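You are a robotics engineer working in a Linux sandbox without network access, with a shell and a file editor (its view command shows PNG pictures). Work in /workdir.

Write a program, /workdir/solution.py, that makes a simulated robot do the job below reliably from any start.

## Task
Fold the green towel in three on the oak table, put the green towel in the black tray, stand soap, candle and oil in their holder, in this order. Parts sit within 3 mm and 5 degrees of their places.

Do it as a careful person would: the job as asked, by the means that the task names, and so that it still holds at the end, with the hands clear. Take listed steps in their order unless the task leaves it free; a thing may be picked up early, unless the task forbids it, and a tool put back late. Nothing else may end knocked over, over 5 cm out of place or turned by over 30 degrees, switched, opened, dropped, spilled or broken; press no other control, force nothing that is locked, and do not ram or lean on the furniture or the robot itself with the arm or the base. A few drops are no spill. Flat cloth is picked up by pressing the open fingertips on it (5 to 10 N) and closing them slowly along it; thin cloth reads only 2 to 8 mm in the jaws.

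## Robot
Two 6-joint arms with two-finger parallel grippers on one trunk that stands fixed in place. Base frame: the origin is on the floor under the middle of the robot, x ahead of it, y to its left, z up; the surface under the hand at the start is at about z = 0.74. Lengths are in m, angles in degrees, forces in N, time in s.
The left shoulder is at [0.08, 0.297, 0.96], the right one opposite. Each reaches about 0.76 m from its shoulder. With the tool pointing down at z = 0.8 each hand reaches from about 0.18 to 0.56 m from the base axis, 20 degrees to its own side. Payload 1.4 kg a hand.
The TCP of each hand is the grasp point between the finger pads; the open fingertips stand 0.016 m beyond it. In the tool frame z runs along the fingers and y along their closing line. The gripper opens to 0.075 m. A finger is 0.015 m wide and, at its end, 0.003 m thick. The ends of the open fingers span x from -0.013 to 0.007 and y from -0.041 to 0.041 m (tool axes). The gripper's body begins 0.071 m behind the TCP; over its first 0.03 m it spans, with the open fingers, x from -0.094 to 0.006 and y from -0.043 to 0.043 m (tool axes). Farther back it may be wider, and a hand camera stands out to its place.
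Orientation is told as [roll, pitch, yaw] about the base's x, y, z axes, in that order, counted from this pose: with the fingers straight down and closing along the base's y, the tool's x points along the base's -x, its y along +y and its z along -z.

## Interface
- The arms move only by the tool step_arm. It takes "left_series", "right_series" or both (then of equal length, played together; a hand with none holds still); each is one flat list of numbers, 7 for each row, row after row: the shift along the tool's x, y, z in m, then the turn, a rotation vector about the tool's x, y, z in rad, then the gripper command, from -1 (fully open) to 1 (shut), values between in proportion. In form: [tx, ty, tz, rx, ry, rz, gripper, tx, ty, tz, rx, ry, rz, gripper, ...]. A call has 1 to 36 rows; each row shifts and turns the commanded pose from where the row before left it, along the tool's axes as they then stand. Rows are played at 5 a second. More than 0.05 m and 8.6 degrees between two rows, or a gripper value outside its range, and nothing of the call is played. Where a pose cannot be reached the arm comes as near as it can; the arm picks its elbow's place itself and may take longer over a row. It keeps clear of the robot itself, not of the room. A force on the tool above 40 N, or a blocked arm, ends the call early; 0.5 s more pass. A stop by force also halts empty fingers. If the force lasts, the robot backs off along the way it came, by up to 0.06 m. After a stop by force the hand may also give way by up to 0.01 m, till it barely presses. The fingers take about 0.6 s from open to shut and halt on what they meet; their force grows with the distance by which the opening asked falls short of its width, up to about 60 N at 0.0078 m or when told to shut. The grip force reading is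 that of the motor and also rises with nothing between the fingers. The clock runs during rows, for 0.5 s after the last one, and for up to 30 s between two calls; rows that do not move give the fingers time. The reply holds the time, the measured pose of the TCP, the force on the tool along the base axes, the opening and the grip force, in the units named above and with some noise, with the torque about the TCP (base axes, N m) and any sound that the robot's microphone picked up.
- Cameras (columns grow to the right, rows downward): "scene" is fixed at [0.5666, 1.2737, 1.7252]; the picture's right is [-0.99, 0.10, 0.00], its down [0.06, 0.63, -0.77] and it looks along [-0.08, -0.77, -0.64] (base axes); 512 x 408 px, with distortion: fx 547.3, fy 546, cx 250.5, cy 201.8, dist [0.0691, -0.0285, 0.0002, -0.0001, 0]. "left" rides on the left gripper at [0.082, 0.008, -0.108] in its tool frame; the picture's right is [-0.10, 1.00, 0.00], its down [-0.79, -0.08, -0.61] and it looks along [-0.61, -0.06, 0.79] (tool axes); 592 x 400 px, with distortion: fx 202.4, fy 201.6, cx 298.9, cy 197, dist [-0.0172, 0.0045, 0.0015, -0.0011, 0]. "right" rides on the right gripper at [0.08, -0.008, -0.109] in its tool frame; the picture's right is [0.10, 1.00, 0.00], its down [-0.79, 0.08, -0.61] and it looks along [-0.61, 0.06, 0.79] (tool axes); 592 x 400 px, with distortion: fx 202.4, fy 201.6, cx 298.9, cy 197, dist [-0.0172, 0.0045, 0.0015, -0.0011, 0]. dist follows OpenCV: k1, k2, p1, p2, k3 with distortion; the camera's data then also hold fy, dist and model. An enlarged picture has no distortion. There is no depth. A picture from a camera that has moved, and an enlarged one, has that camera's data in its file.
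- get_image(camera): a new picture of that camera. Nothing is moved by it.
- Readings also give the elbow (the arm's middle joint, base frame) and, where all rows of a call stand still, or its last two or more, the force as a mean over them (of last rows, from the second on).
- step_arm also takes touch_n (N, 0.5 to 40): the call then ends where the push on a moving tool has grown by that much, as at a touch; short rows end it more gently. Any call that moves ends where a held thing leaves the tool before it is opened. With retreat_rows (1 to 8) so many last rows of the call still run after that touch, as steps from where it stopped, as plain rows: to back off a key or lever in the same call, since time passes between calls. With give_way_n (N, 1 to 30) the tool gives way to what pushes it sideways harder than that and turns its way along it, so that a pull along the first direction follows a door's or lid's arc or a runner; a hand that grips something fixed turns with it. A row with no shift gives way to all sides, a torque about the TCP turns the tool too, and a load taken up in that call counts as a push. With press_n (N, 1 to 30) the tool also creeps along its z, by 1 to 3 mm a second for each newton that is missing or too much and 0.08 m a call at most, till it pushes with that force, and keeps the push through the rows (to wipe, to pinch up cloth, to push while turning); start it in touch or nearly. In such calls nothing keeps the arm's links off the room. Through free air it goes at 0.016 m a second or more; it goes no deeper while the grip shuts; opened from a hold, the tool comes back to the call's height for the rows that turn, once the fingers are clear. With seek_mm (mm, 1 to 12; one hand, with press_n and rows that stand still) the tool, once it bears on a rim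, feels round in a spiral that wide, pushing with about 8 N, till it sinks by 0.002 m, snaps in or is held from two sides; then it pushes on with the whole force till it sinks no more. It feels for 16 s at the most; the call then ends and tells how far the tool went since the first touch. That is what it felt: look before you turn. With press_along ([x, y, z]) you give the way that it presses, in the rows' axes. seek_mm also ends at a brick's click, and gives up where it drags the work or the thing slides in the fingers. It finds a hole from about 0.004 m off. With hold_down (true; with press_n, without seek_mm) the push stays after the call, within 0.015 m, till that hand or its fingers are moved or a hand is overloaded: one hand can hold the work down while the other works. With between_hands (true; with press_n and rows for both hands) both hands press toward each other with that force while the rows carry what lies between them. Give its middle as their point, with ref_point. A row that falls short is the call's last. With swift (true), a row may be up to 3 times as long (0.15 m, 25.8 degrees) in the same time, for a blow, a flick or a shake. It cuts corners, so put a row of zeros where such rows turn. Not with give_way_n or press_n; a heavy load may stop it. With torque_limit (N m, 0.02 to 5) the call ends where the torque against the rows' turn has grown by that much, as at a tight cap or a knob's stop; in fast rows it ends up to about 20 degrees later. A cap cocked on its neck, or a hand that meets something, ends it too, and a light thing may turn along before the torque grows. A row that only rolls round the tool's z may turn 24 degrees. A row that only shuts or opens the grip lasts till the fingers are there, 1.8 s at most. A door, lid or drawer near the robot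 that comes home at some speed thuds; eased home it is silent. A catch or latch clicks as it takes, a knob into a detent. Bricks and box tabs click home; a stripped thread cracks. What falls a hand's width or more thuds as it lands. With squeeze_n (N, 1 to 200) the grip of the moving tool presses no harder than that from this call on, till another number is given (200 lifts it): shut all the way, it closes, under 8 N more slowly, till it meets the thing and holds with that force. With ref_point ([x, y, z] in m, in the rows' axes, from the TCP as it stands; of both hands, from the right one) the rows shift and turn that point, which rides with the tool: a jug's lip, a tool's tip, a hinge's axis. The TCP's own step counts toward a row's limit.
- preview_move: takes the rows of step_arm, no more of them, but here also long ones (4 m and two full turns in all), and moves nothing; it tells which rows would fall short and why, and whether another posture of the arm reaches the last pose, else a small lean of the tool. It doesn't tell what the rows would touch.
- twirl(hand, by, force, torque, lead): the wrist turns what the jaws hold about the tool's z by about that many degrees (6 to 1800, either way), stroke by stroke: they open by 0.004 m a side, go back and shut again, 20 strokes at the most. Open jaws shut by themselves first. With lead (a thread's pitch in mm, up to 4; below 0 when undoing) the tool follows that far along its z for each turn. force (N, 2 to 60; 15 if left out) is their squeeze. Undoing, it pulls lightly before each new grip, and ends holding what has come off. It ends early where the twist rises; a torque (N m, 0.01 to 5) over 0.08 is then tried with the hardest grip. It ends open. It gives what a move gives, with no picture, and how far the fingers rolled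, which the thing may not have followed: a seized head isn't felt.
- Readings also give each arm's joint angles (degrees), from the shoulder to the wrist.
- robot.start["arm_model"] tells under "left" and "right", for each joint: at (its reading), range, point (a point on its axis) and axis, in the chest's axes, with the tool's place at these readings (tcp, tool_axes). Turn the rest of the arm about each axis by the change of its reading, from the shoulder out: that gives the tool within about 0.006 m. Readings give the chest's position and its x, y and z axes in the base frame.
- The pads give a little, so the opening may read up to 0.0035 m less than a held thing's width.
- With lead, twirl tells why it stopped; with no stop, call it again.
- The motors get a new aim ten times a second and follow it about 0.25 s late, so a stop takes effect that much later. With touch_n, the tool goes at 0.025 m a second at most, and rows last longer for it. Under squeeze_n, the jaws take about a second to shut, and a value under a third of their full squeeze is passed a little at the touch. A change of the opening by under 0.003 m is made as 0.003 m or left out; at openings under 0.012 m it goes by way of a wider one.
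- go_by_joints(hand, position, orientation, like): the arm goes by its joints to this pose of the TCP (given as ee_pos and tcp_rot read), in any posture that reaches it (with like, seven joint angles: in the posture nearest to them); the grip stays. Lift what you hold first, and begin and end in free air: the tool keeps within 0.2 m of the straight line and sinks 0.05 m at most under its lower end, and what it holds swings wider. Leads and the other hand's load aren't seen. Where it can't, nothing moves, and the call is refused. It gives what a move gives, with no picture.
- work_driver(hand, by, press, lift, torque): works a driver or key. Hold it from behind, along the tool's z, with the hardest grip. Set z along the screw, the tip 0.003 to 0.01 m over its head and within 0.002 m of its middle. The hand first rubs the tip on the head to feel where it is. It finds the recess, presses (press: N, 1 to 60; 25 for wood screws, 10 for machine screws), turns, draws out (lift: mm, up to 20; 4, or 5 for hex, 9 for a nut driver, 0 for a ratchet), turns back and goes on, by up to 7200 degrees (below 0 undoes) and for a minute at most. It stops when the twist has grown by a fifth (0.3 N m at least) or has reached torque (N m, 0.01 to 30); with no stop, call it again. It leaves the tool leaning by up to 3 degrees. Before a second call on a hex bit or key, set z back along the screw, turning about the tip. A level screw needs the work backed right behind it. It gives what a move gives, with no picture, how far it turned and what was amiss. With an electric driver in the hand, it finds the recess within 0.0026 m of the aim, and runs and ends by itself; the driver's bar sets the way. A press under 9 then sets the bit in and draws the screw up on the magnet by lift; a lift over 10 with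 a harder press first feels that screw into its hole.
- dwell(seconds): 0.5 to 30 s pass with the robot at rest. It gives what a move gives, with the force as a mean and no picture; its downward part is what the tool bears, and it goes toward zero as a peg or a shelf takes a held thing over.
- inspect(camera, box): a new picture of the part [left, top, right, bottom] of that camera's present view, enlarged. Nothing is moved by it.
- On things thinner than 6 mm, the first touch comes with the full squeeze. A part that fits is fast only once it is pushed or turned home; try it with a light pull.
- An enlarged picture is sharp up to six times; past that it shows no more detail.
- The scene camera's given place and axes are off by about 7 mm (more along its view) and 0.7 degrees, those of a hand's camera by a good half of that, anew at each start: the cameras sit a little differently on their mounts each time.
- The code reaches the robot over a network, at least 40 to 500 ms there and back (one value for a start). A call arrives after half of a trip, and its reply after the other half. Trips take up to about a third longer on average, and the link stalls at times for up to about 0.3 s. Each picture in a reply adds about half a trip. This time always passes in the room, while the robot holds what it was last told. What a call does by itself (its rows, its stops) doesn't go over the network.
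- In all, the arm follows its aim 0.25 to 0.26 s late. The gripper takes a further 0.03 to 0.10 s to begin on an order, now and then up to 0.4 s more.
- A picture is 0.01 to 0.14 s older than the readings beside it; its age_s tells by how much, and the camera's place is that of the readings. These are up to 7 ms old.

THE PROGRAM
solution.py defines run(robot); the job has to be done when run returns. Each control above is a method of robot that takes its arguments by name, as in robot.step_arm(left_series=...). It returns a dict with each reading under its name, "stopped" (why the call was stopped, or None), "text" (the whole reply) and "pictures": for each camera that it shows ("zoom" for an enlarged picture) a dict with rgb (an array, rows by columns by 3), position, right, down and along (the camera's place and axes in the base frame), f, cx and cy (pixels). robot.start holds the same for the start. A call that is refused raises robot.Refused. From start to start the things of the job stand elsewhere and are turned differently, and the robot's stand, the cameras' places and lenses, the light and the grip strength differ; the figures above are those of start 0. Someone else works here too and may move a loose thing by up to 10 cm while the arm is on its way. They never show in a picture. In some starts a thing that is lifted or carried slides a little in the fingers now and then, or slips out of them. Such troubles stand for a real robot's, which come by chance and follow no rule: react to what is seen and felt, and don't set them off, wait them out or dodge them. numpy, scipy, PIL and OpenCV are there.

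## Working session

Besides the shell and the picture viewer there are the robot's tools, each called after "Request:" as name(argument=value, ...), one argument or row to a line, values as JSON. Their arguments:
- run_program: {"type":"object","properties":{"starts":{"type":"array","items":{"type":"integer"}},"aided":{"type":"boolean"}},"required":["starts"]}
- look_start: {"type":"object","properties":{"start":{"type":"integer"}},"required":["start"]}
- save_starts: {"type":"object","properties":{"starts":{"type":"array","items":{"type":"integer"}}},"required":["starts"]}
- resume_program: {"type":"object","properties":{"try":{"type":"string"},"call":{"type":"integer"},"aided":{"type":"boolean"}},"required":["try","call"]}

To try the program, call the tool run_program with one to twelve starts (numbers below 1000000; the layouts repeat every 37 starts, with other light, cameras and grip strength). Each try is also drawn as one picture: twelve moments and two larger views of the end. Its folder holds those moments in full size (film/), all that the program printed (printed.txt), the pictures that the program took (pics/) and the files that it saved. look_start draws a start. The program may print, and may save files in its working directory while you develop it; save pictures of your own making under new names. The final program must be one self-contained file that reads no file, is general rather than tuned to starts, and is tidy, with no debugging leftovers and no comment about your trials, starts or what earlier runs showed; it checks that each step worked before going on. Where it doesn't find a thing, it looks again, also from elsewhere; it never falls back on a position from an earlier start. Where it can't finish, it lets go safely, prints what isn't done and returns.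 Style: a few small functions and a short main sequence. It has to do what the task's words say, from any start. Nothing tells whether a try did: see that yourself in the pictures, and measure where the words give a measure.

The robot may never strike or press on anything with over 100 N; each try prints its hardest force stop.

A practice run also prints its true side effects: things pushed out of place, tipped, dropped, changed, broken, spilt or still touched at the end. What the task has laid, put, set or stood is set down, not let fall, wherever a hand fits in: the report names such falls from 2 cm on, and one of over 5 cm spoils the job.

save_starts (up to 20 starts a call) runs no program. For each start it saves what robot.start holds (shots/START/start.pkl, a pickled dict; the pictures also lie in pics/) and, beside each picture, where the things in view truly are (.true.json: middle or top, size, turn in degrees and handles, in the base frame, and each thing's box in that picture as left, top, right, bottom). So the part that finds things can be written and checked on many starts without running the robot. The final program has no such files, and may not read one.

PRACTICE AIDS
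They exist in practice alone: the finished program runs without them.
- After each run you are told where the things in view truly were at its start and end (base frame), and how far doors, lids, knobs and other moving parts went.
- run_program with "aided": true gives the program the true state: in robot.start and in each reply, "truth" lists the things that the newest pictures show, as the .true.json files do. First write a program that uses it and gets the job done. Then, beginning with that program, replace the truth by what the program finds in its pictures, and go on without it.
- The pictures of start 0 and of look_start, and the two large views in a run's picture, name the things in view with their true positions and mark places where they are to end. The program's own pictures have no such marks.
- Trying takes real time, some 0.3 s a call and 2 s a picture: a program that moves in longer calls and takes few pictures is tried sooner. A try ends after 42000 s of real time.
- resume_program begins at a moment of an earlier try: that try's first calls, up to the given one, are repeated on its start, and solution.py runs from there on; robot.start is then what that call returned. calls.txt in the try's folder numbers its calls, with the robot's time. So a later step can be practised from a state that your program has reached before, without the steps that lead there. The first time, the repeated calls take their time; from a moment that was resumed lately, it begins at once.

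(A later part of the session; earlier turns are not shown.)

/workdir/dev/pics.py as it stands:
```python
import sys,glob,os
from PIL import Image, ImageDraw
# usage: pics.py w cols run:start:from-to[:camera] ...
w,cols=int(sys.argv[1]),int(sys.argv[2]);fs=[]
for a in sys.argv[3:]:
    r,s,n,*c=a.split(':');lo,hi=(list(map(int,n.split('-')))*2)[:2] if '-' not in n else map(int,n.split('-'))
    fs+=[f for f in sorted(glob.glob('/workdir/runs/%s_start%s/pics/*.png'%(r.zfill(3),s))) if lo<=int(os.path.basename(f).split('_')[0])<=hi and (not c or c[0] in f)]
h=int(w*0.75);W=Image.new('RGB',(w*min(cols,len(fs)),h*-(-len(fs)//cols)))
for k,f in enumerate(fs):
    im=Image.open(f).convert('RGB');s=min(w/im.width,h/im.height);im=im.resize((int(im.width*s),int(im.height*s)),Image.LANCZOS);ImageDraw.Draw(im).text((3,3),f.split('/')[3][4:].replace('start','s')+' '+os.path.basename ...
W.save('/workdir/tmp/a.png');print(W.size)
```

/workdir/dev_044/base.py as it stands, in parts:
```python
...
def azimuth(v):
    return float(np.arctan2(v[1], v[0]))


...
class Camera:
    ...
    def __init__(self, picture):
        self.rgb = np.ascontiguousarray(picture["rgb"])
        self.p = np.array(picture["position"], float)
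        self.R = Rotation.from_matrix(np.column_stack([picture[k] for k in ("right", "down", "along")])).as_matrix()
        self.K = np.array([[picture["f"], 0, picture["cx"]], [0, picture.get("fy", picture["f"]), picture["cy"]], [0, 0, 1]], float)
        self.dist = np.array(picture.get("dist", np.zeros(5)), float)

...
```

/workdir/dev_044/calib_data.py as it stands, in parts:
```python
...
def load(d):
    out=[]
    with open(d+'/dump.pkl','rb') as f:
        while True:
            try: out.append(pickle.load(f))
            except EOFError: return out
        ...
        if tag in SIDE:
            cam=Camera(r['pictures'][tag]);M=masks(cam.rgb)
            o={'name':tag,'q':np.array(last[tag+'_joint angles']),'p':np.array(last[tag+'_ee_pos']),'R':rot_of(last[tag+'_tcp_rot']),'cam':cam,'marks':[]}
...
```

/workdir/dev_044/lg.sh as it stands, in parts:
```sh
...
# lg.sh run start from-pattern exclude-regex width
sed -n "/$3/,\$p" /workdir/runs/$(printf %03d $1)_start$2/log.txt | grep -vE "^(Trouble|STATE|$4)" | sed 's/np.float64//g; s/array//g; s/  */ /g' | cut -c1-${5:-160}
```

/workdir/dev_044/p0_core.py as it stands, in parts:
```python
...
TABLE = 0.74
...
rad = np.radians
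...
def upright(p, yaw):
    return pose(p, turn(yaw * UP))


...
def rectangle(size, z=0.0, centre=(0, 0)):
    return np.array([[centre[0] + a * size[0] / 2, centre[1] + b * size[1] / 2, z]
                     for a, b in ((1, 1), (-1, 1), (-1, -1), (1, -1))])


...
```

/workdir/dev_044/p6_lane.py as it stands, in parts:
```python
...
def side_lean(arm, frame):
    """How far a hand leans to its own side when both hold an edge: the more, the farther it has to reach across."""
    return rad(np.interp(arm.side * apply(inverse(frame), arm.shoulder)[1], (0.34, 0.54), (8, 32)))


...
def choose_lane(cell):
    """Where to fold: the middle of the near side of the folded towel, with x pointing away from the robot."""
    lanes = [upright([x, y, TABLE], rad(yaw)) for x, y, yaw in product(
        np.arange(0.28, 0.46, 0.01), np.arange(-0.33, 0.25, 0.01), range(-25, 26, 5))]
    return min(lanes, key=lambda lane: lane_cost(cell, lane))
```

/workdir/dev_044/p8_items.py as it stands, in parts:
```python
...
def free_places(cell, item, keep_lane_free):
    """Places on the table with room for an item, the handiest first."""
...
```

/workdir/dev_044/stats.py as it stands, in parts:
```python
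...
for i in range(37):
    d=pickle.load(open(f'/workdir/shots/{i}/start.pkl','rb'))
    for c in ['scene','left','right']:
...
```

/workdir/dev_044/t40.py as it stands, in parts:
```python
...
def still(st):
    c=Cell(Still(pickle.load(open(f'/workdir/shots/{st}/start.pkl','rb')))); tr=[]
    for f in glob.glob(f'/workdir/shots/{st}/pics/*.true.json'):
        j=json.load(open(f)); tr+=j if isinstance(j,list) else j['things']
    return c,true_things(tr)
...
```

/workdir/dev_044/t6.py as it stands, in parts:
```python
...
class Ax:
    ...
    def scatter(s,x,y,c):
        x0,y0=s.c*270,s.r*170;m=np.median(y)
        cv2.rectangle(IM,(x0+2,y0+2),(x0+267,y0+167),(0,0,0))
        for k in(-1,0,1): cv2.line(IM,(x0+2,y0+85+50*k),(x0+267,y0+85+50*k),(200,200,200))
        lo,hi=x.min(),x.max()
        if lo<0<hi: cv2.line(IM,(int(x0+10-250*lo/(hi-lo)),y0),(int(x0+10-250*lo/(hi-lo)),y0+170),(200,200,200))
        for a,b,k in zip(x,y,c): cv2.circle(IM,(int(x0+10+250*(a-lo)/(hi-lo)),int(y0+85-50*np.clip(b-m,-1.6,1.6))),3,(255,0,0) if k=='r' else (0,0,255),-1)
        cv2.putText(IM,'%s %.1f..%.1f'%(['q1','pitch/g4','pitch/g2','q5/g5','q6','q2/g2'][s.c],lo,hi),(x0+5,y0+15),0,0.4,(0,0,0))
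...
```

View /workdir/tmp/a.png

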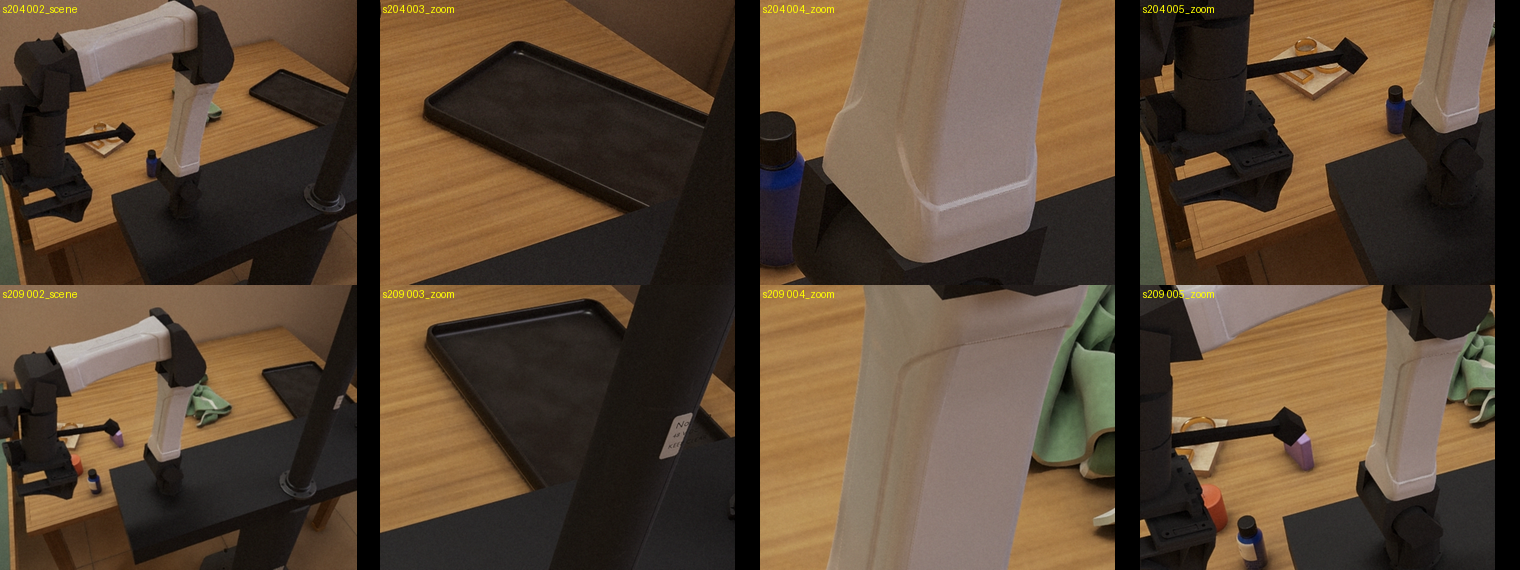

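Request:
save_starts(
  starts=[200,201,202,203,204,205,206,207,208,209,210,211,300,301,302,303,304,305,306,307],
)

```text
shots/200: start.pkl, pics/000_scene.true.json, pics/000_right.true.json, pics/000_left.true.json
shots/201: start.pkl, pics/000_scene.true.json, pics/000_right.true.json, pics/000_left.true.json
shots/202: start.pkl, pics/000_scene.true.json, pics/000_right.true.json, pics/000_left.true.json
shots/203: start.pkl, pics/000_scene.true.json, pics/000_right.true.json, pics/000_left.true.json
shots/204: start.pkl, pics/000_scene.true.json, pics/000_right.true.json, pics/000_left.true.json
shots/205: start.pkl, pics/000_scene.true.json, pics/000_right.true.json, pics/000_left.true.json
shots/206: start.pkl, pics/000_scene.true.json, pics/000_right.true.json, pics/000_left.true.json
shots/207: start.pkl, pics/000_scene.true.json, pics/000_right.true.json, pics/000_left.true.json
shots/208: start.pkl, pics/000_scene.true.json, pics/000_right.true.json, pics/000_left.true.json
shots/209: start.pkl, pics/000_scene.true.json, pics/000_right.true.json, pics/000_left.true.json
shots/210: start.pkl, pics/000_scene.true.json, pics/000_right.true.json, pics/000_left.true.json
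shots/211: start.pkl, pics/000_scene.true.json, pics/000_right.true.json, pics/000_left.true.json
shots/300: start.pkl, pics/000_scene.true.json, pics/000_right.true.json, pics/000_left.true.json
shots/301: start.pkl, pics/000_scene.true.json, pics/000_right.true.json, pics/000_left.true.json
shots/302: start.pkl, pics/000_scene.true.json, pics/000_right.true.json, pics/000_left.true.json
shots/303: start.pkl, pics/000_scene.true.json, pics/000_right.true.json, pics/000_left.true.json
shots/304: start.pkl, pics/000_scene.true.json, pics/000_right.true.json, pics/000_left.true.json
shots/305: start.pkl, pics/000_scene.true.json, pics/000_right.true.json, pics/000_left.true.json
shots/306: start.pkl, pics/000_scene.true.json, pics/000_right.true.json, pics/000_left.true.json
shots/307: start.pkl, pics/000_scene.true.json, pics/000_right.true.json, pics/000_left.true.json
```

Request:
save_starts(
  starts=[5308,5309,5310,5311,5312,5313,5314,5315,5316,5317,5318,5319,5320,5321,5322,5323,5324,5325,5326,5327],
)

```text
shots/5308: start.pkl, pics/000_scene.true.json, pics/000_right.true.json, pics/000_left.true.json
shots/5309: start.pkl, pics/000_scene.true.json, pics/000_right.true.json, pics/000_left.true.json
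shots/5310: start.pkl, pics/000_scene.true.json, pics/000_right.true.json, pics/000_left.true.json
shots/5311: start.pkl, pics/000_scene.true.json, pics/000_right.true.json, pics/000_left.true.json
shots/5312: start.pkl, pics/000_scene.true.json, pics/000_right.true.json, pics/000_left.true.json
shots/5313: start.pkl, pics/000_scene.true.json, pics/000_right.true.json, pics/000_left.true.json
shots/5314: start.pkl, pics/000_scene.true.json, pics/000_right.true.json, pics/000_left.true.json
shots/5315: start.pkl, pics/000_scene.true.json, pics/000_right.true.json, pics/000_left.true.json
shots/5316: start.pkl, pics/000_scene.true.json, pics/000_right.true.json, pics/000_left.true.json
shots/5317: start.pkl, pics/000_scene.true.json, pics/000_right.true.json, pics/000_left.true.json
shots/5318: start.pkl, pics/000_scene.true.json, pics/000_right.true.json, pics/000_left.true.json
shots/5319: start.pkl, pics/000_scene.true.json, pics/000_right.true.json, pics/000_left.true.json
shots/5320: start.pkl, pics/000_scene.true.json, pics/000_right.true.json, pics/000_left.true.json
shots/5321: start.pkl, pics/000_scene.true.json, pics/000_right.true.json, pics/000_left.true.json
shots/5322: start.pkl, pics/000_scene.true.json, pics/000_right.true.json, pics/000_left.true.json
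shots/5323: start.pkl, pics/000_scene.true.json, pics/000_right.true.json, pics/000_left.true.json
shots/5324: start.pkl, pics/000_scene.true.json, pics/000_right.true.json, pics/000_left.true.json
shots/5325: start.pkl, pics/000_scene.true.json, pics/000_right.true.json, pics/000_left.true.json
shots/5326: start.pkl, pics/000_scene.true.json, pics/000_right.true.json, pics/000_left.true.json
shots/5327: start.pkl, pics/000_scene.true.json, pics/000_right.true.json, pics/000_left.true.json
```

Request:
save_starts(
  starts=[740000,740001,740002,740003,740004,740005,740006,740007,740008,740009,740010,740011,740012,740013,740014,740015,740016,740017,740018,740019],
)

```text
shots/740000: start.pkl, pics/000_scene.true.json, pics/000_right.true.json, pics/000_left.true.json
shots/740001: start.pkl, pics/000_scene.true.json, pics/000_right.true.json, pics/000_left.true.json
shots/740002: start.pkl, pics/000_scene.true.json, pics/000_right.true.json, pics/000_left.true.json
shots/740003: start.pkl, pics/000_scene.true.json, pics/000_right.true.json, pics/000_left.true.json
shots/740004: start.pkl, pics/000_scene.true.json, pics/000_right.true.json, pics/000_left.true.json
shots/740005: start.pkl, pics/000_scene.true.json, pics/000_right.true.json, pics/000_left.true.json
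shots/740006: start.pkl, pics/000_scene.true.json, pics/000_right.true.json, pics/000_left.true.json
shots/740007: start.pkl, pics/000_scene.true.json, pics/000_right.true.json, pics/000_left.true.json
shots/740008: start.pkl, pics/000_scene.true.json, pics/000_right.true.json, pics/000_left.true.json
shots/740009: start.pkl, pics/000_scene.true.json, pics/000_right.true.json, pics/000_left.true.json
shots/740010: start.pkl, pics/000_scene.true.json, pics/000_right.true.json, pics/000_left.true.json
shots/740011: start.pkl, pics/000_scene.true.json, pics/000_right.true.json, pics/000_left.true.json
shots/740012: start.pkl, pics/000_scene.true.json, pics/000_right.true.json, pics/000_left.true.json
shots/740013: start.pkl, pics/000_scene.true.json, pics/000_right.true.json, pics/000_left.true.json
shots/740014: start.pkl, pics/000_scene.true.json, pics/000_right.true.json, pics/000_left.true.json
shots/740015: start.pkl, pics/000_scene.true.json, pics/000_right.true.json, pics/000_left.true.json
shots/740016: start.pkl, pics/000_scene.true.json, pics/000_right.true.json, pics/000_left.true.json
shots/740017: start.pkl, pics/000_scene.true.json, pics/000_right.true.json, pics/000_left.true.json
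shots/740018: start.pkl, pics/000_scene.true.json, pics/000_right.true.json, pics/000_left.true.json
shots/740019: start.pkl, pics/000_scene.true.json, pics/000_right.true.json, pics/000_left.true.json
```

Request:
save_starts(
  starts=[740020,740021,740022,740023,740024,740025,740026,740027,740028,740029,740030,740031,740032,740033,740034,740035,740036,1000,1001,1002],
)

```text
shots/740020: start.pkl, pics/000_scene.true.json, pics/000_right.true.json, pics/000_left.true.json
shots/740021: start.pkl, pics/000_scene.true.json, pics/000_right.true.json, pics/000_left.true.json
shots/740022: start.pkl, pics/000_scene.true.json, pics/000_right.true.json, pics/000_left.true.json
shots/740023: start.pkl, pics/000_scene.true.json, pics/000_right.true.json, pics/000_left.true.json
shots/740024: start.pkl, pics/000_scene.true.json, pics/000_right.true.json, pics/000_left.true.json
shots/740025: start.pkl, pics/000_scene.true.json, pics/000_right.true.json, pics/000_left.true.json
shots/740026: start.pkl, pics/000_scene.true.json, pics/000_right.true.json, pics/000_left.true.json
shots/740027: start.pkl, pics/000_scene.true.json, pics/000_right.true.json, pics/000_left.true.json
shots/740028: start.pkl, pics/000_scene.true.json, pics/000_right.true.json, pics/000_left.true.json
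shots/740029: start.pkl, pics/000_scene.true.json, pics/000_right.true.json, pics/000_left.true.json
shots/740030: start.pkl, pics/000_scene.true.json, pics/000_right.true.json, pics/000_left.true.json
shots/740031: start.pkl, pics/000_scene.true.json, pics/000_right.true.json, pics/000_left.true.json
shots/740032: start.pkl, pics/000_scene.true.json, pics/000_right.true.json, pics/000_left.true.json
shots/740033: start.pkl, pics/000_scene.true.json, pics/000_right.true.json, pics/000_left.true.json
shots/740034: start.pkl, pics/000_scene.true.json, pics/000_right.true.json, pics/000_left.true.json
shots/740035: start.pkl, pics/000_scene.true.json, pics/000_right.true.json, pics/000_left.true.json
shots/740036: start.pkl, pics/000_scene.true.json, pics/000_right.true.json, pics/000_left.true.json
shots/1000: start.pkl, pics/000_scene.true.json, pics/000_right.true.json, pics/000_left.true.json
shots/1001: start.pkl, pics/000_scene.true.json, pics/000_right.true.json, pics/000_left.true.json
shots/1002: start.pkl, pics/000_scene.true.json, pics/000_right.true.json, pics/000_left.true.json
```

```bash
cd /workdir; cat > dev/t45.py <<'EOF'
import os,pickle,numpy as np
import matplotlib; matplotlib.use('Agg'); import matplotlib.pyplot as plt
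S=sorted(map(int,os.listdir('/workdir/shots')))
fig,ax=plt.subplots(figsize=(13,8))
for s in S:
    p=pickle.load(open(f'/workdir/shots/{s}/start.pkl','rb'))['pictures']['scene'];P=np.array(p['position']);a=np.array(p['along'])
    ax.plot([-P[1],-P[1]-0.1*a[1]],[P[0],P[0]+0.1*a[0]],'k-',lw=.5);ax.scatter(-P[1],P[0],c=[P[2]],vmin=1.1,vmax=2.1,cmap='jet',s=14);ax.text(-P[1],P[0],str(s if s<700000 else 'L%d'%(s-740000)),fontsize=7)
ax.plot([-.44,.44,.44,-.44,-.44],[.17,.17,-.17,-.17,.17]);ax.set_aspect(1);ax.grid();plt.tight_layout();plt.savefig('/workdir/tmp/a.png')
EOF
python dev/t45.py || echo fail
```

```text
failTraceback (most recent call last):
  File "/workdir/dev/t45.py", line 2, in <module>
    import matplotlib; matplotlib.use('Agg'); import matplotlib.pyplot as plt
    ^^^^^^^^^^^^^^^^^
ModuleNotFoundError: No module named 'matplotlib'
```

View /workdir/tmp/a.png

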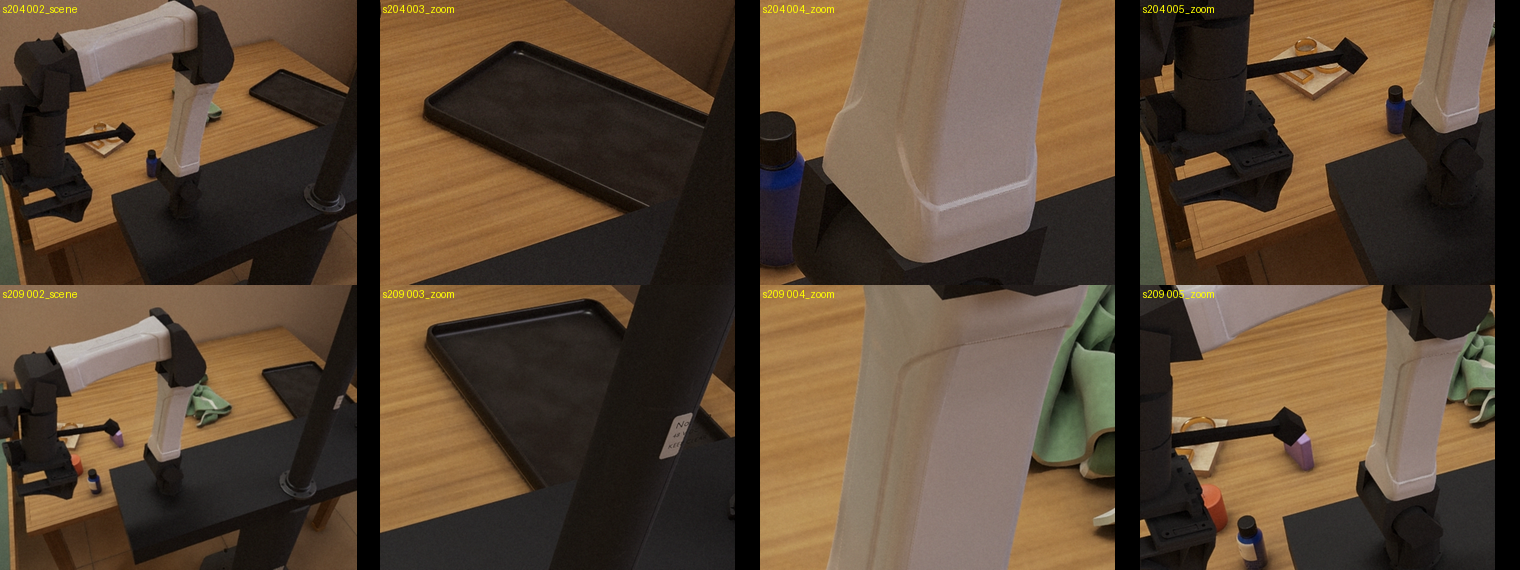

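```bash
cd /workdir; cat > dev/t45.py <<'EOF'
import os,pickle,numpy as np,cv2
S=sorted(map(int,os.listdir('/workdir/shots')))
im=np.full((800,1400,3),255,np.uint8);px=lambda p:(int(750-400*p[1]),int(450-400*p[0]))
for s in S:
    p=pickle.load(open(f'/workdir/shots/{s}/start.pkl','rb'))['pictures']['scene'];P=np.array(p['position']);a=np.array(p['along'])
    c=cv2.applyColorMap(np.uint8([[np.clip((P[2]-1.1)*255,0,255)]]),cv2.COLORMAP_JET)[0,0].tolist()
    cv2.line(im,px(P),px(P+.1*a),(0,0,0),1);cv2.circle(im,px(P),4,c,-1);cv2.putText(im,str(s if s<700000 else 'L%d'%(s-740000)),px(P+[.01,.05,0]),0,.35,(0,0,0),1,cv2.LINE_AA)
    if P[0]<0.15: print(s,s%37,P.round(2),end='; ')
cv2.rectangle(im,px([.17,.44]),px([-.17,-.44]),(0,0,0));cv2.imwrite('/workdir/tmp/a.png',im);print(len(S))
EOF
python dev/t45.py
```

```text
2 2 [ 0.03 -1.16  1.57]; 41 4 [ 0.   -1.13  1.51]; 55 18 [ 0.01 -1.19  1.62]; 65 28 [-0.23  0.53  1.64]; 204 19 [-0.43  0.56  1.51]; 209 24 [-0.48  0.48  1.61]; 5319 28 [-0.54  0.74  1.71]; 740005 5 [-0.05 -1.24  1.55]; 157
```

View /workdir/tmp/a.png

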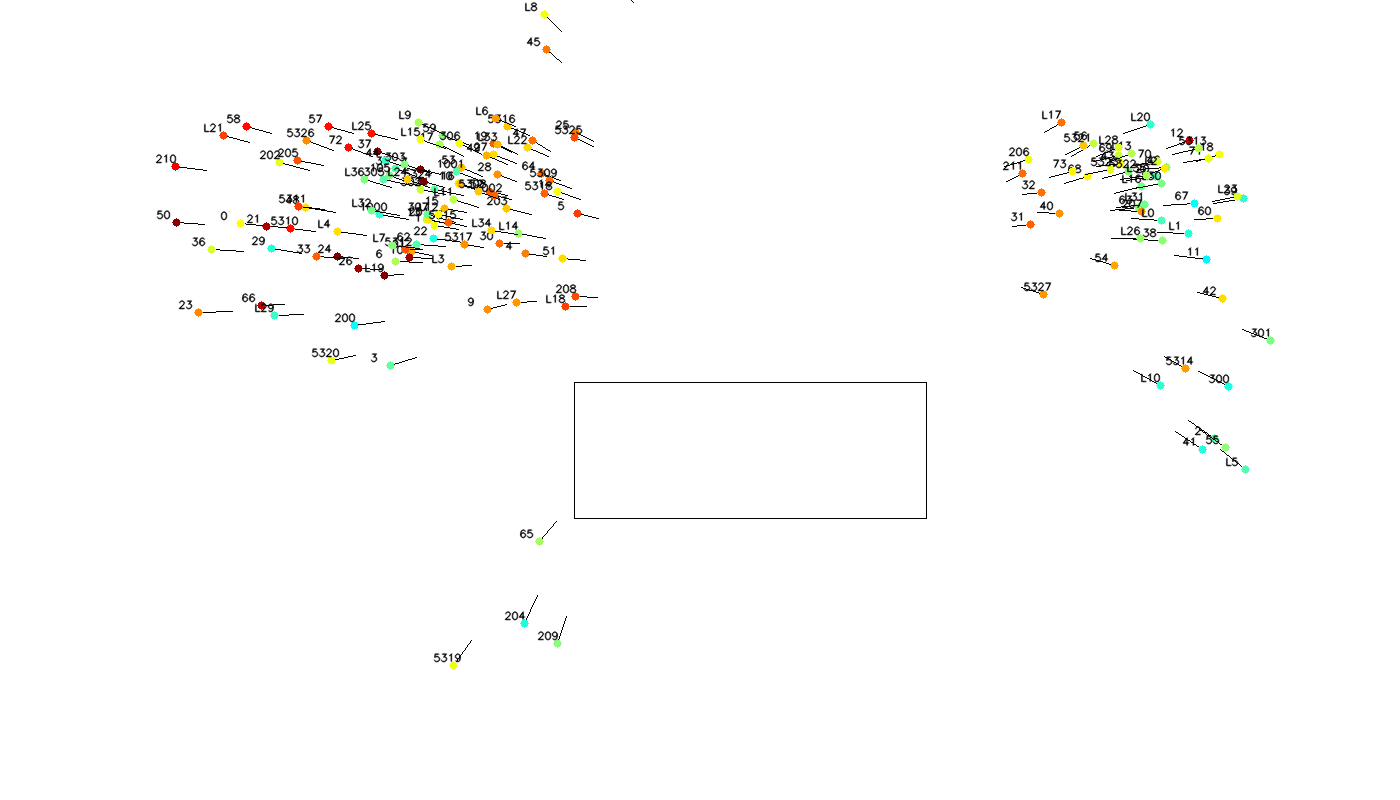

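```bash
cd /workdir; python dev/pics.py 380 4 44:204:17-36 44:209:17-23:left
```

```text
(1520, 855)
```

View /workdir/tmp/a.png

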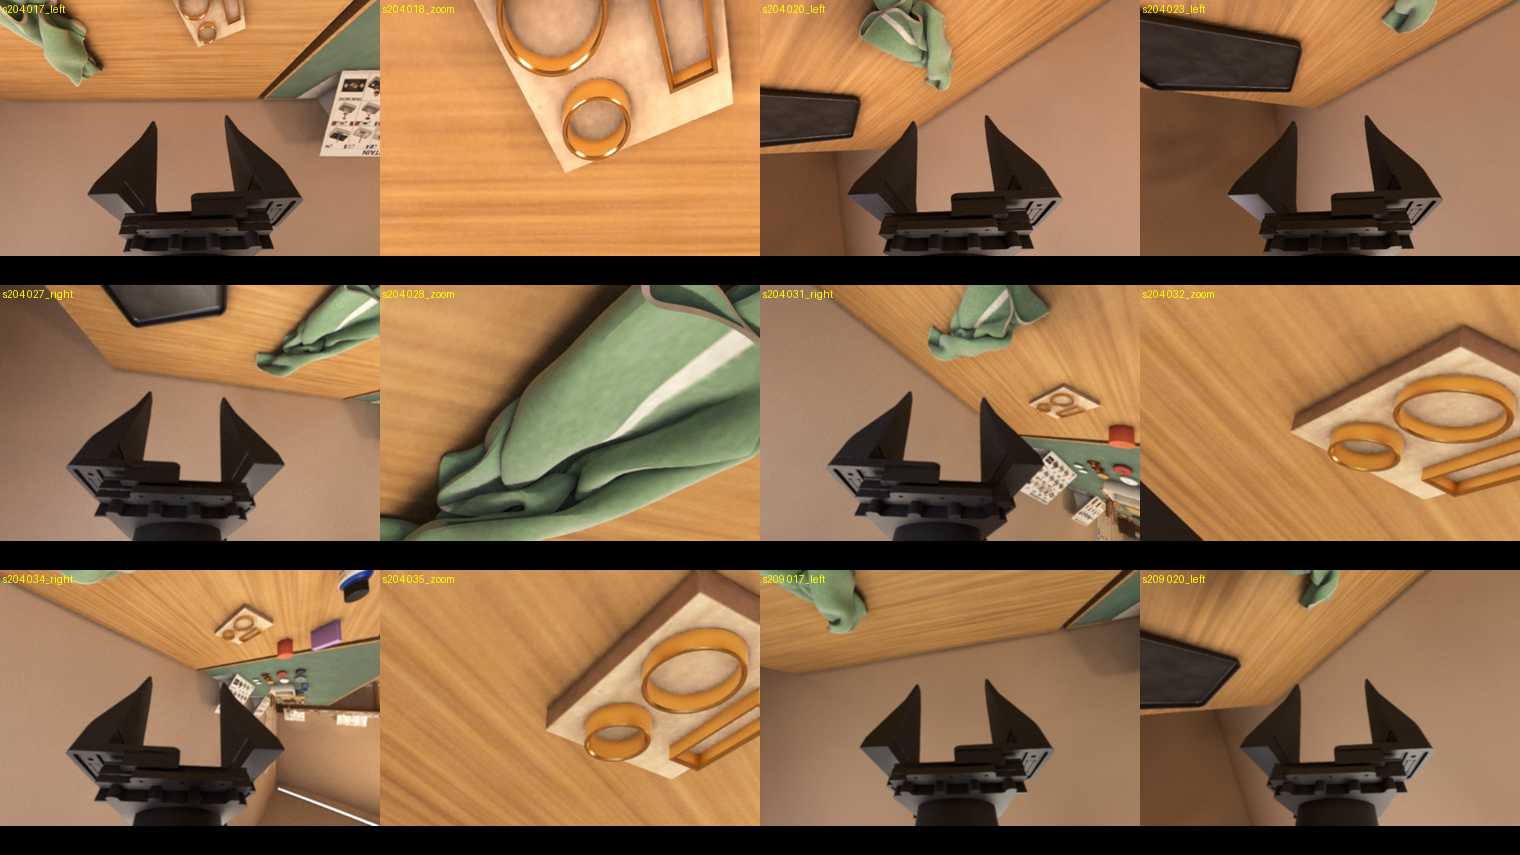

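```bash
cd /workdir; for s in 206 201 208; do echo $s; ls runs/044_start$s/pics/*.png | sed 's#.*/##; s/.png//; s/_scene/S/; s/_zoom/z/; s/_left/L/; s/_right/R/' | awk '{n=substr($0,1,3); c=substr($0,4); if (c=="z") printf "z"; else printf " %d%s", n, c}' | cut -c1-1300; echo; done; grep -v 'step_arm$\|get_image$\|inspect$' runs/044_start201/calls.txt | head
```

```text
206
 0L 0R 0S 2Szzzzzzzzzzz 16L 19L 23R 25Rz 30Szzzzzz 39L 41L 44L 46L 49L 51L 54L 56L 59L 61L 65R 68R 70R 72R 75R 78R 80R 82R 85R 87R 90Szzzzzz 97S 99R 100Sz 105Lz 117S 119R 120Sz 130S 132R 133Sz 136R 143L 145Sz 148L 165R 166Sz 169R 186L 187R 188Sz 197L 198R 199Sz 205L 206R 207Sz 210Sz 213R 220Sz 226R 227Sz 230Szzzz 235Sz 238Lz 243L 245L 246Lz 256Lz 259Szzz 263Sz 266Lz 271L 273L 274Lz 284Lz 287Szz 290Sz 293Lz 298L 300L 301Lz 311Lz

201
 0L 0R 0S 2Szzzzz 10L 12L 14L 17L 19L 22L 24L 27L 29L 31L 35R 38R 40R 43R 45R 48R 50R 52R 55R 57R 60Szzzzz 66S 68R 69Sz 73S 75R 76Sz 85S 87R 88Sz 91R 99L 100Sz 103L 122R 123Sz 126R 144L 145R 146Sz 155L 156R 157Sz 164L 165R 166Sz 169Sz 172R 179Sz 185R 186Sz 189Szzz 193Sz 196Lz 202L 205L 206Lz 215Lz 218Szz 221Sz 224Lz 229Szz 232Sz 235L 236Lz 239L 240Lz 243Lz 248L 251L 252Lz 259Lz 262Sz 264Sz 267Lz 272L 274L 275Lz 304Lz

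208
 0L 0R 0S 2Szzzzz 11L 13L 16L 18L 21L 23L 26L 28L 31L 34L 38R 41R 43R 46R 48R 51R 53R 56R 58R 61R 63Szzzzz 69S 71R 72Sz 77Lz 89Lz 104Rz 108Szzz 112Sz 115L 116Lz 120R 121Rz 124L 125Lz 128S 130R 131Sz 134Rz 146S 148R 149Sz 157S 159R 160Sz 163R 170L 171Sz 174L 196R 197Sz 203S 205R 206Sz 213S 215R 216Sz 223S 225R 226Sz 229R 236L 237Sz 240L 257R 258Sz 261R 278L 279R 280Sz 285S 287R 288Sz 295S 297R 298Sz 301R 307L 308Sz 311L 329R 330Sz 333R 351L 352R 353Sz 361L 362R 363Sz 369L 370R 371Sz 374Sz 377R 383Sz 389R 390Sz 393Szzz 397Sz 400Lz 405L 407L 414Szzz 418Sz 421L 422Lz 425L 426Lz 429L 430Lz 433Lz 438L 442Szzzzzzzzz 453L 455L 457L 459L 462R 464R 466Rz 469Rz 473Szzzzzzzzz 484L 486L 488L 490L 493R 495R 497Rz 500Rz 504Szzzzzzzzz 515L 517L 519L 521L 524R 526R 528Rz 531Rz 535Szzzzzzzzz 546L 548L 550L 552L 555R 557R 559Rz 562Rz
```

```bash
cd /workdir; python dev/pics.py 300 5 44:206:2-2 44:206:7-8 44:206:35-36 44:201:222-225 44:201:236-236 44:208:401-407 44:208:414-414 44:208:422-422 44:208:434-443
```

```text
(1500, 900)
```

View /workdir/tmp/a.png

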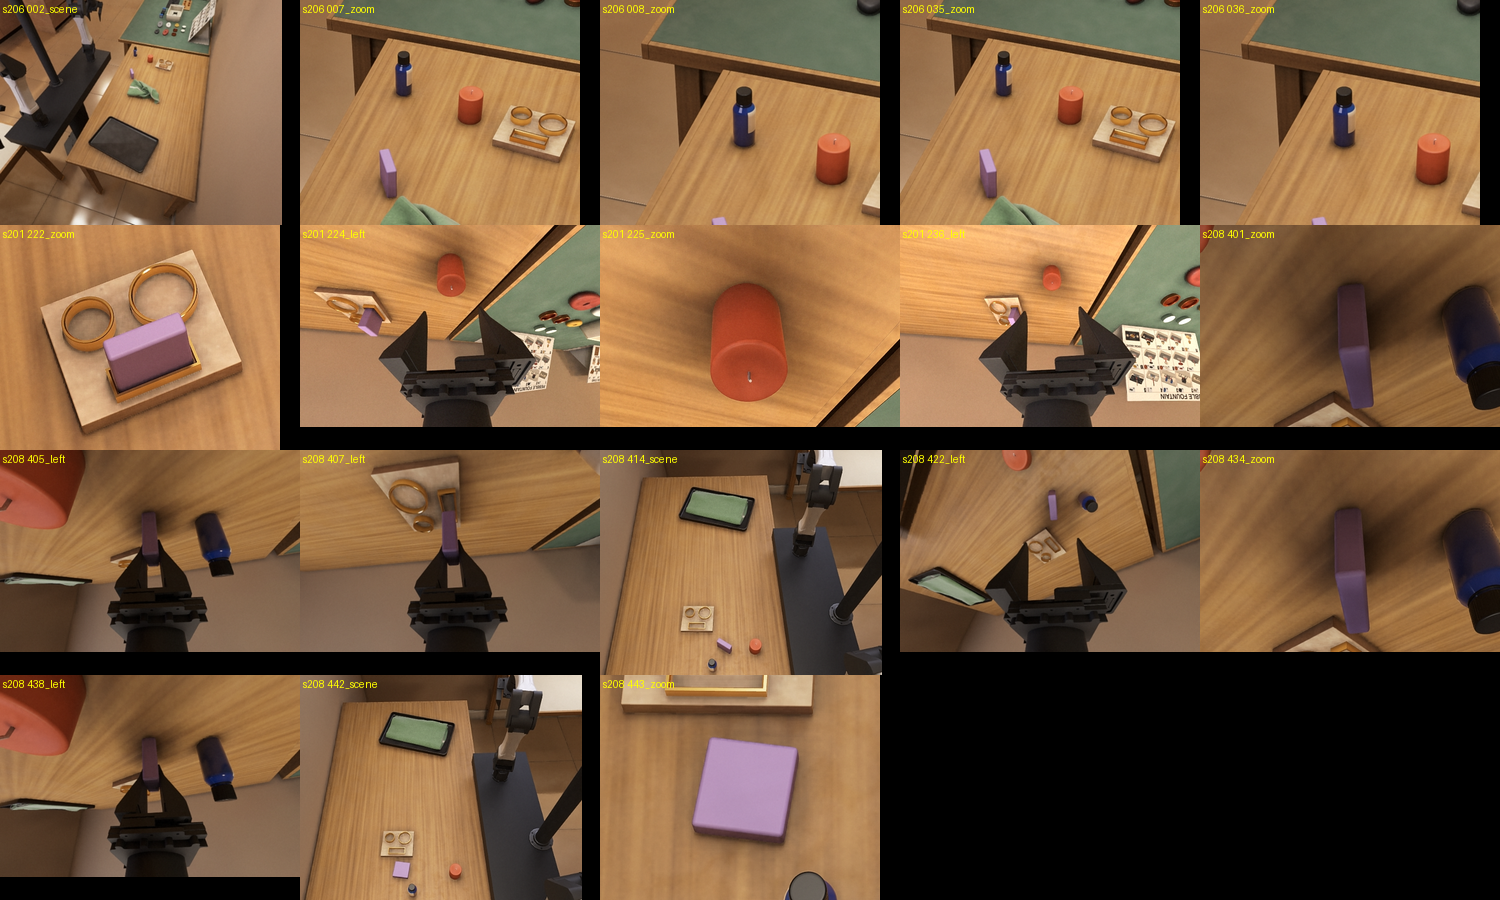

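```bash
cd /workdir; for d in $(grep -l '^PLAN\|^ASIDE' runs/*/log.txt); do n=$(grep -c '^pick' $d); s=$(grep -c 'FAILED.*slid' $d); l=$(grep -c '^  #.*left the tool' $d); m=$(grep -c 'FAILED.*not where' $d); echo "$d $n $s $l $m"; done | awk '{N++; P+=$2; S+=$3; L+=$4; M+=$5; if ($3+$4>0) print} END {print N,P,S,L,M}' | sed 's#runs/##; s#/log.txt##'; python dev/pics.py 300 5 44:201:218-219 44:201:229-230
```

```text
017_start16 3 0 1 0
017_start28 2 0 2 1
018_start24 5 0 1 0
018_start26 3 0 1 0
018_start28 4 0 2 1
020_start12 3 0 1 0
020_start24 5 0 3 1
020_start28 3 0 1 0
037_start0 4 0 1 0
037_start4 9 0 1 2
038_start1 4 0 2 0
038_start14 6 0 2 0
038_start2 14 0 1 7
038_start21 6 0 2 1
040_start18 5 0 1 0
040_start2 8 1 2 1
040_start22 5 0 1 0
040_start25 6 2 1 0
040_start34 10 1 3 4
040_start35 7 0 4 1
040_start7 5 0 2 0
043_start55 7 1 1 1
043_start62 5 1 0 0
50 243 6 36 37
(1200, 225)
```

View /workdir/tmp/a.png

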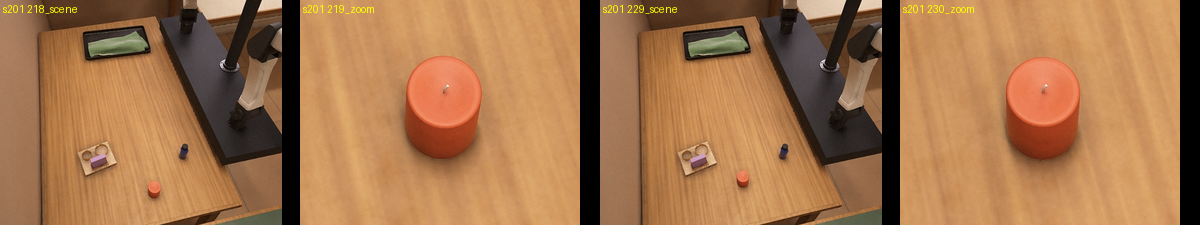

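```bash
cd /workdir; grep -H 'FAILED.*left the tool' runs/0[34]*/log.txt | grep -v 'towel\|carry\|lead\|stretch' | sed 's#runs/##; s#/log.txt##; s/a move was stopped: stopped in//; s/the commanded pose is now the measured one//' | cut -c1-220; grep -h '^  #.*left the tool' runs/040_start{35,7,18}/log.txt | cut -c1-150; grep -H 'FAILED.*slid' runs/0*/log.txt | cut -c1-90
```

```text
038_start2:FAILED  row 19 (left hand): the held thing left the tool;  ['step', 'stand_in_holder', 'set_on_table', 'bring', 'move']
038_start21:FAILED  row 5 (left hand): the held thing left the tool;  ['step', 'stand_in_holder', 'bring', 'move']
040_start2:FAILED  row 9 (left hand): the held thing left the tool;  ['do_item', 'stand_in_holder', 'bring', 'move']
040_start35:FAILED  row 8 (left hand): the held thing left the tool;  ['do_item', 'stand_in_holder', 'bring', 'move']
040_start35:FAILED  row 5 (left hand): the held thing left the tool;  ['do_item', 'stand_in_holder', 'bring', 'move']
043_start55:FAILED  row 6 (left hand): the held thing left the tool;  ['do_item', 'stand_in_holder', 'bring', 'move']
  #91 t=197/368 R16 [ 0.288 -0.073  0.756] w12.9 F[-1 -1  0] {'press_n': 7, 'press_along': [0.003114464848506442, -0.002533262005348922, 0.99999194131
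  #115 t=268/563 R16 [ 0.415 -0.057  0.764] w13.3 F[-4 -3  4] {'press_n': 7, 'press_along': [0.0028224232089440002, -0.00027340299801120743, 0.9999959
  #321 t=692/2112 L20 [0.453 0.393 0.809] w14.8 F[-1  0  2]  stopped in row 8 (left hand): the held thing left the tool; the commanded pose is now the
  #360 t=751/2208 L15 [0.478 0.331 0.802] w21.8 F[-1  0 -1]  stopped in row 5 (left hand): the held thing left the tool; the commanded pose is now the
  #173 t=354/1025 R16 [ 0.578 -0.227  0.761] w10.6 F[2 1 3] {'press_n': 7, 'press_along': [0.2760714153944756, -0.0009056550828682817, 0.9611366985975
  #198 t=413/1220 R16 [ 0.388 -0.093  0.766] w18.0 F[1 2 3] {'press_n': 7, 'press_along': [0.0017879918541904942, 0.003468961237485512, 0.999992384667
  #68 t=140/346 L16 [ 0.279 -0.177  0.778] w24.8 F[-1  1  4] {'press_n': 7, 'press_along': [-0.0015891878688301846, 0.0037593833260772384, 0.999991670
runs/040_start2/log.txt:FAILED the candle has slid in the fingers ['do_item', 'stand_in_ho
runs/040_start25/log.txt:FAILED the soap has slid in the fingers ['do_item', 'stand_in_hol
runs/040_start25/log.txt:FAILED the oil has slid in the fingers ['do_item', 'stand_in_hold
runs/040_start34/log.txt:FAILED the oil has slid in the fingers ['do_item', 'stand_in_hold
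runs/043_start55/log.txt:FAILED the candle has slid in the fingers ['do_item', 'stand_in_h
runs/043_start62/log.txt:FAILED the soap has slid in the fingers ['do_item', 'stand_in_hol
```

```bash
cd /workdir; cat dev/t25.py | head -50; cat > dev/t46.py <<'EOF'
__name__='x'
exec(open('/workdir/dev/t40.py').read())
c,tr=still(207)
for n,t in c.things.items(): t.T=tr[n].T
c.lane=choose_lane(c); print(c.lane[:2,3],np.degrees(azimuth(c.lane[:3,0])), np.degrees(side_lean(c.left,c.lane)))
c.things['soap'].T=upright([.405,.229,TABLE],rad(-12)); c.things['candle'].T=upright([.327,.271,TABLE],0)
print(np.array(free_places(c,c.things['oil'],True)))
EOF
python dev/t46.py
```

```text
import os
__name__='x'
exec(open('/workdir/dev/t16.py').read())
W={}
def note(k,v): W[k]=min(W.get(k,(9e9,))[0:2],(round(float(v),3),TAG[0]))
TAG=['']
OV=[]
def log(*a):
    if a and isinstance(a[0],str) and a[0]=='OVER': OV.append([int(v) for v in a[3:]])
corners=show_plan=save_state=handshot=shot=in_lane=log
_wr=Arm.within_range
def wr(s,T):
    U=_wr(s,T); note('clip',-norm((U-T)[:3,3])); note('clipdeg',-np.degrees(norm(turn_between(U,T)))); return U
Arm.within_range=wr
def play(rows,**o):
    for i in range(len(next(iter(rows.values())))):
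        for a in rows: a.read,a.opening=rows[a][i]
        P={a:a.T for a in C.arms}; note('gap',gap_between(P))
        if TAG[0]==os.environ.get('TR'): print([(a.tip.round(2).tolist(),round(np.degrees(yaw_of(T))),(-T[:2,2]).round(2).tolist()) for a,T in P.items()],round(gap_between(P),3))
        for a in rows:
            h=apply(a.read,ENVELOPE); note('body',min((np.abs(h)-DECK).max(1).min(),distance.cdist(h[:,:2],POSTS).min()-0.07))
            note('low',lowest_point(P[a])-TABLE+0.02);note('obst',clearance(P[a],0.0,OB))
def holds_cloth(a): return True
def grips(c): return ''
def pinch(poses,o,f=0):
    move({a:[T,shifted(T,0.02*UP)] for a,T in poses.items()}); return True
Arm.look=lambda s:None
def press(*a): pass
survey=lambda c,n:park(*c.arms); tray_has_moved=press
class Plan:
    def __init__(s,c,v,m,h): s.m=m; s.outline=np.array([m])
    def chord(s,*a): return [s.m,s.m]
def stretch(c,most):
    sp=min(most,0.44 if most>0.3 else 0.25); w=c.left.tip-c.right.tip
    if sp>norm(w): move({a:[shifted(a.T,a.side*(sp-norm(w))/2*unit(w))] for a in c.arms})
    return max(sp,norm(w))
for st in map(int,sys.argv[1:]) if sys.argv[1:] else range(37):
    C,tr=true_cell(st); c=C; c.lane=lane=choose_lane(c); W.clear(); L,R=c.arms; out=[]; ax=lane[:3,:3]
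    n=0
    for k in ITEMS:
        if in_the_way(c,lane,c.things[k].middle): c.things[k].T=upright([0.4,0.8,TABLE],0); n+=1
    OB=c.obstacles()
    def T(t): TAG[0]=t
    try:
        for a in c.arms: a.read=a.to_read(a.parked())
        goal=heap_place(c); mid=at(tr['green towel']['centre'],TABLE) if isinstance(tr,dict) else at([t for t in tr if t['name']=='green towel'][0]['centre'],TABLE)
        T('slide'); slide(c,mid,goal); park(*c.arms); out.append('d%d'%(100*norm(mid-goal)))
        def take(arm,p,az,tw,lee):
            P=tip_pose(c,arm,Tip(at(p,0.744),heading(rad(az)),0,0),rad(tw),lee)
            if P is None: raise Failed('pose')
[ 0.34 -0.05] 0.0 9.199999999999967
[]
```

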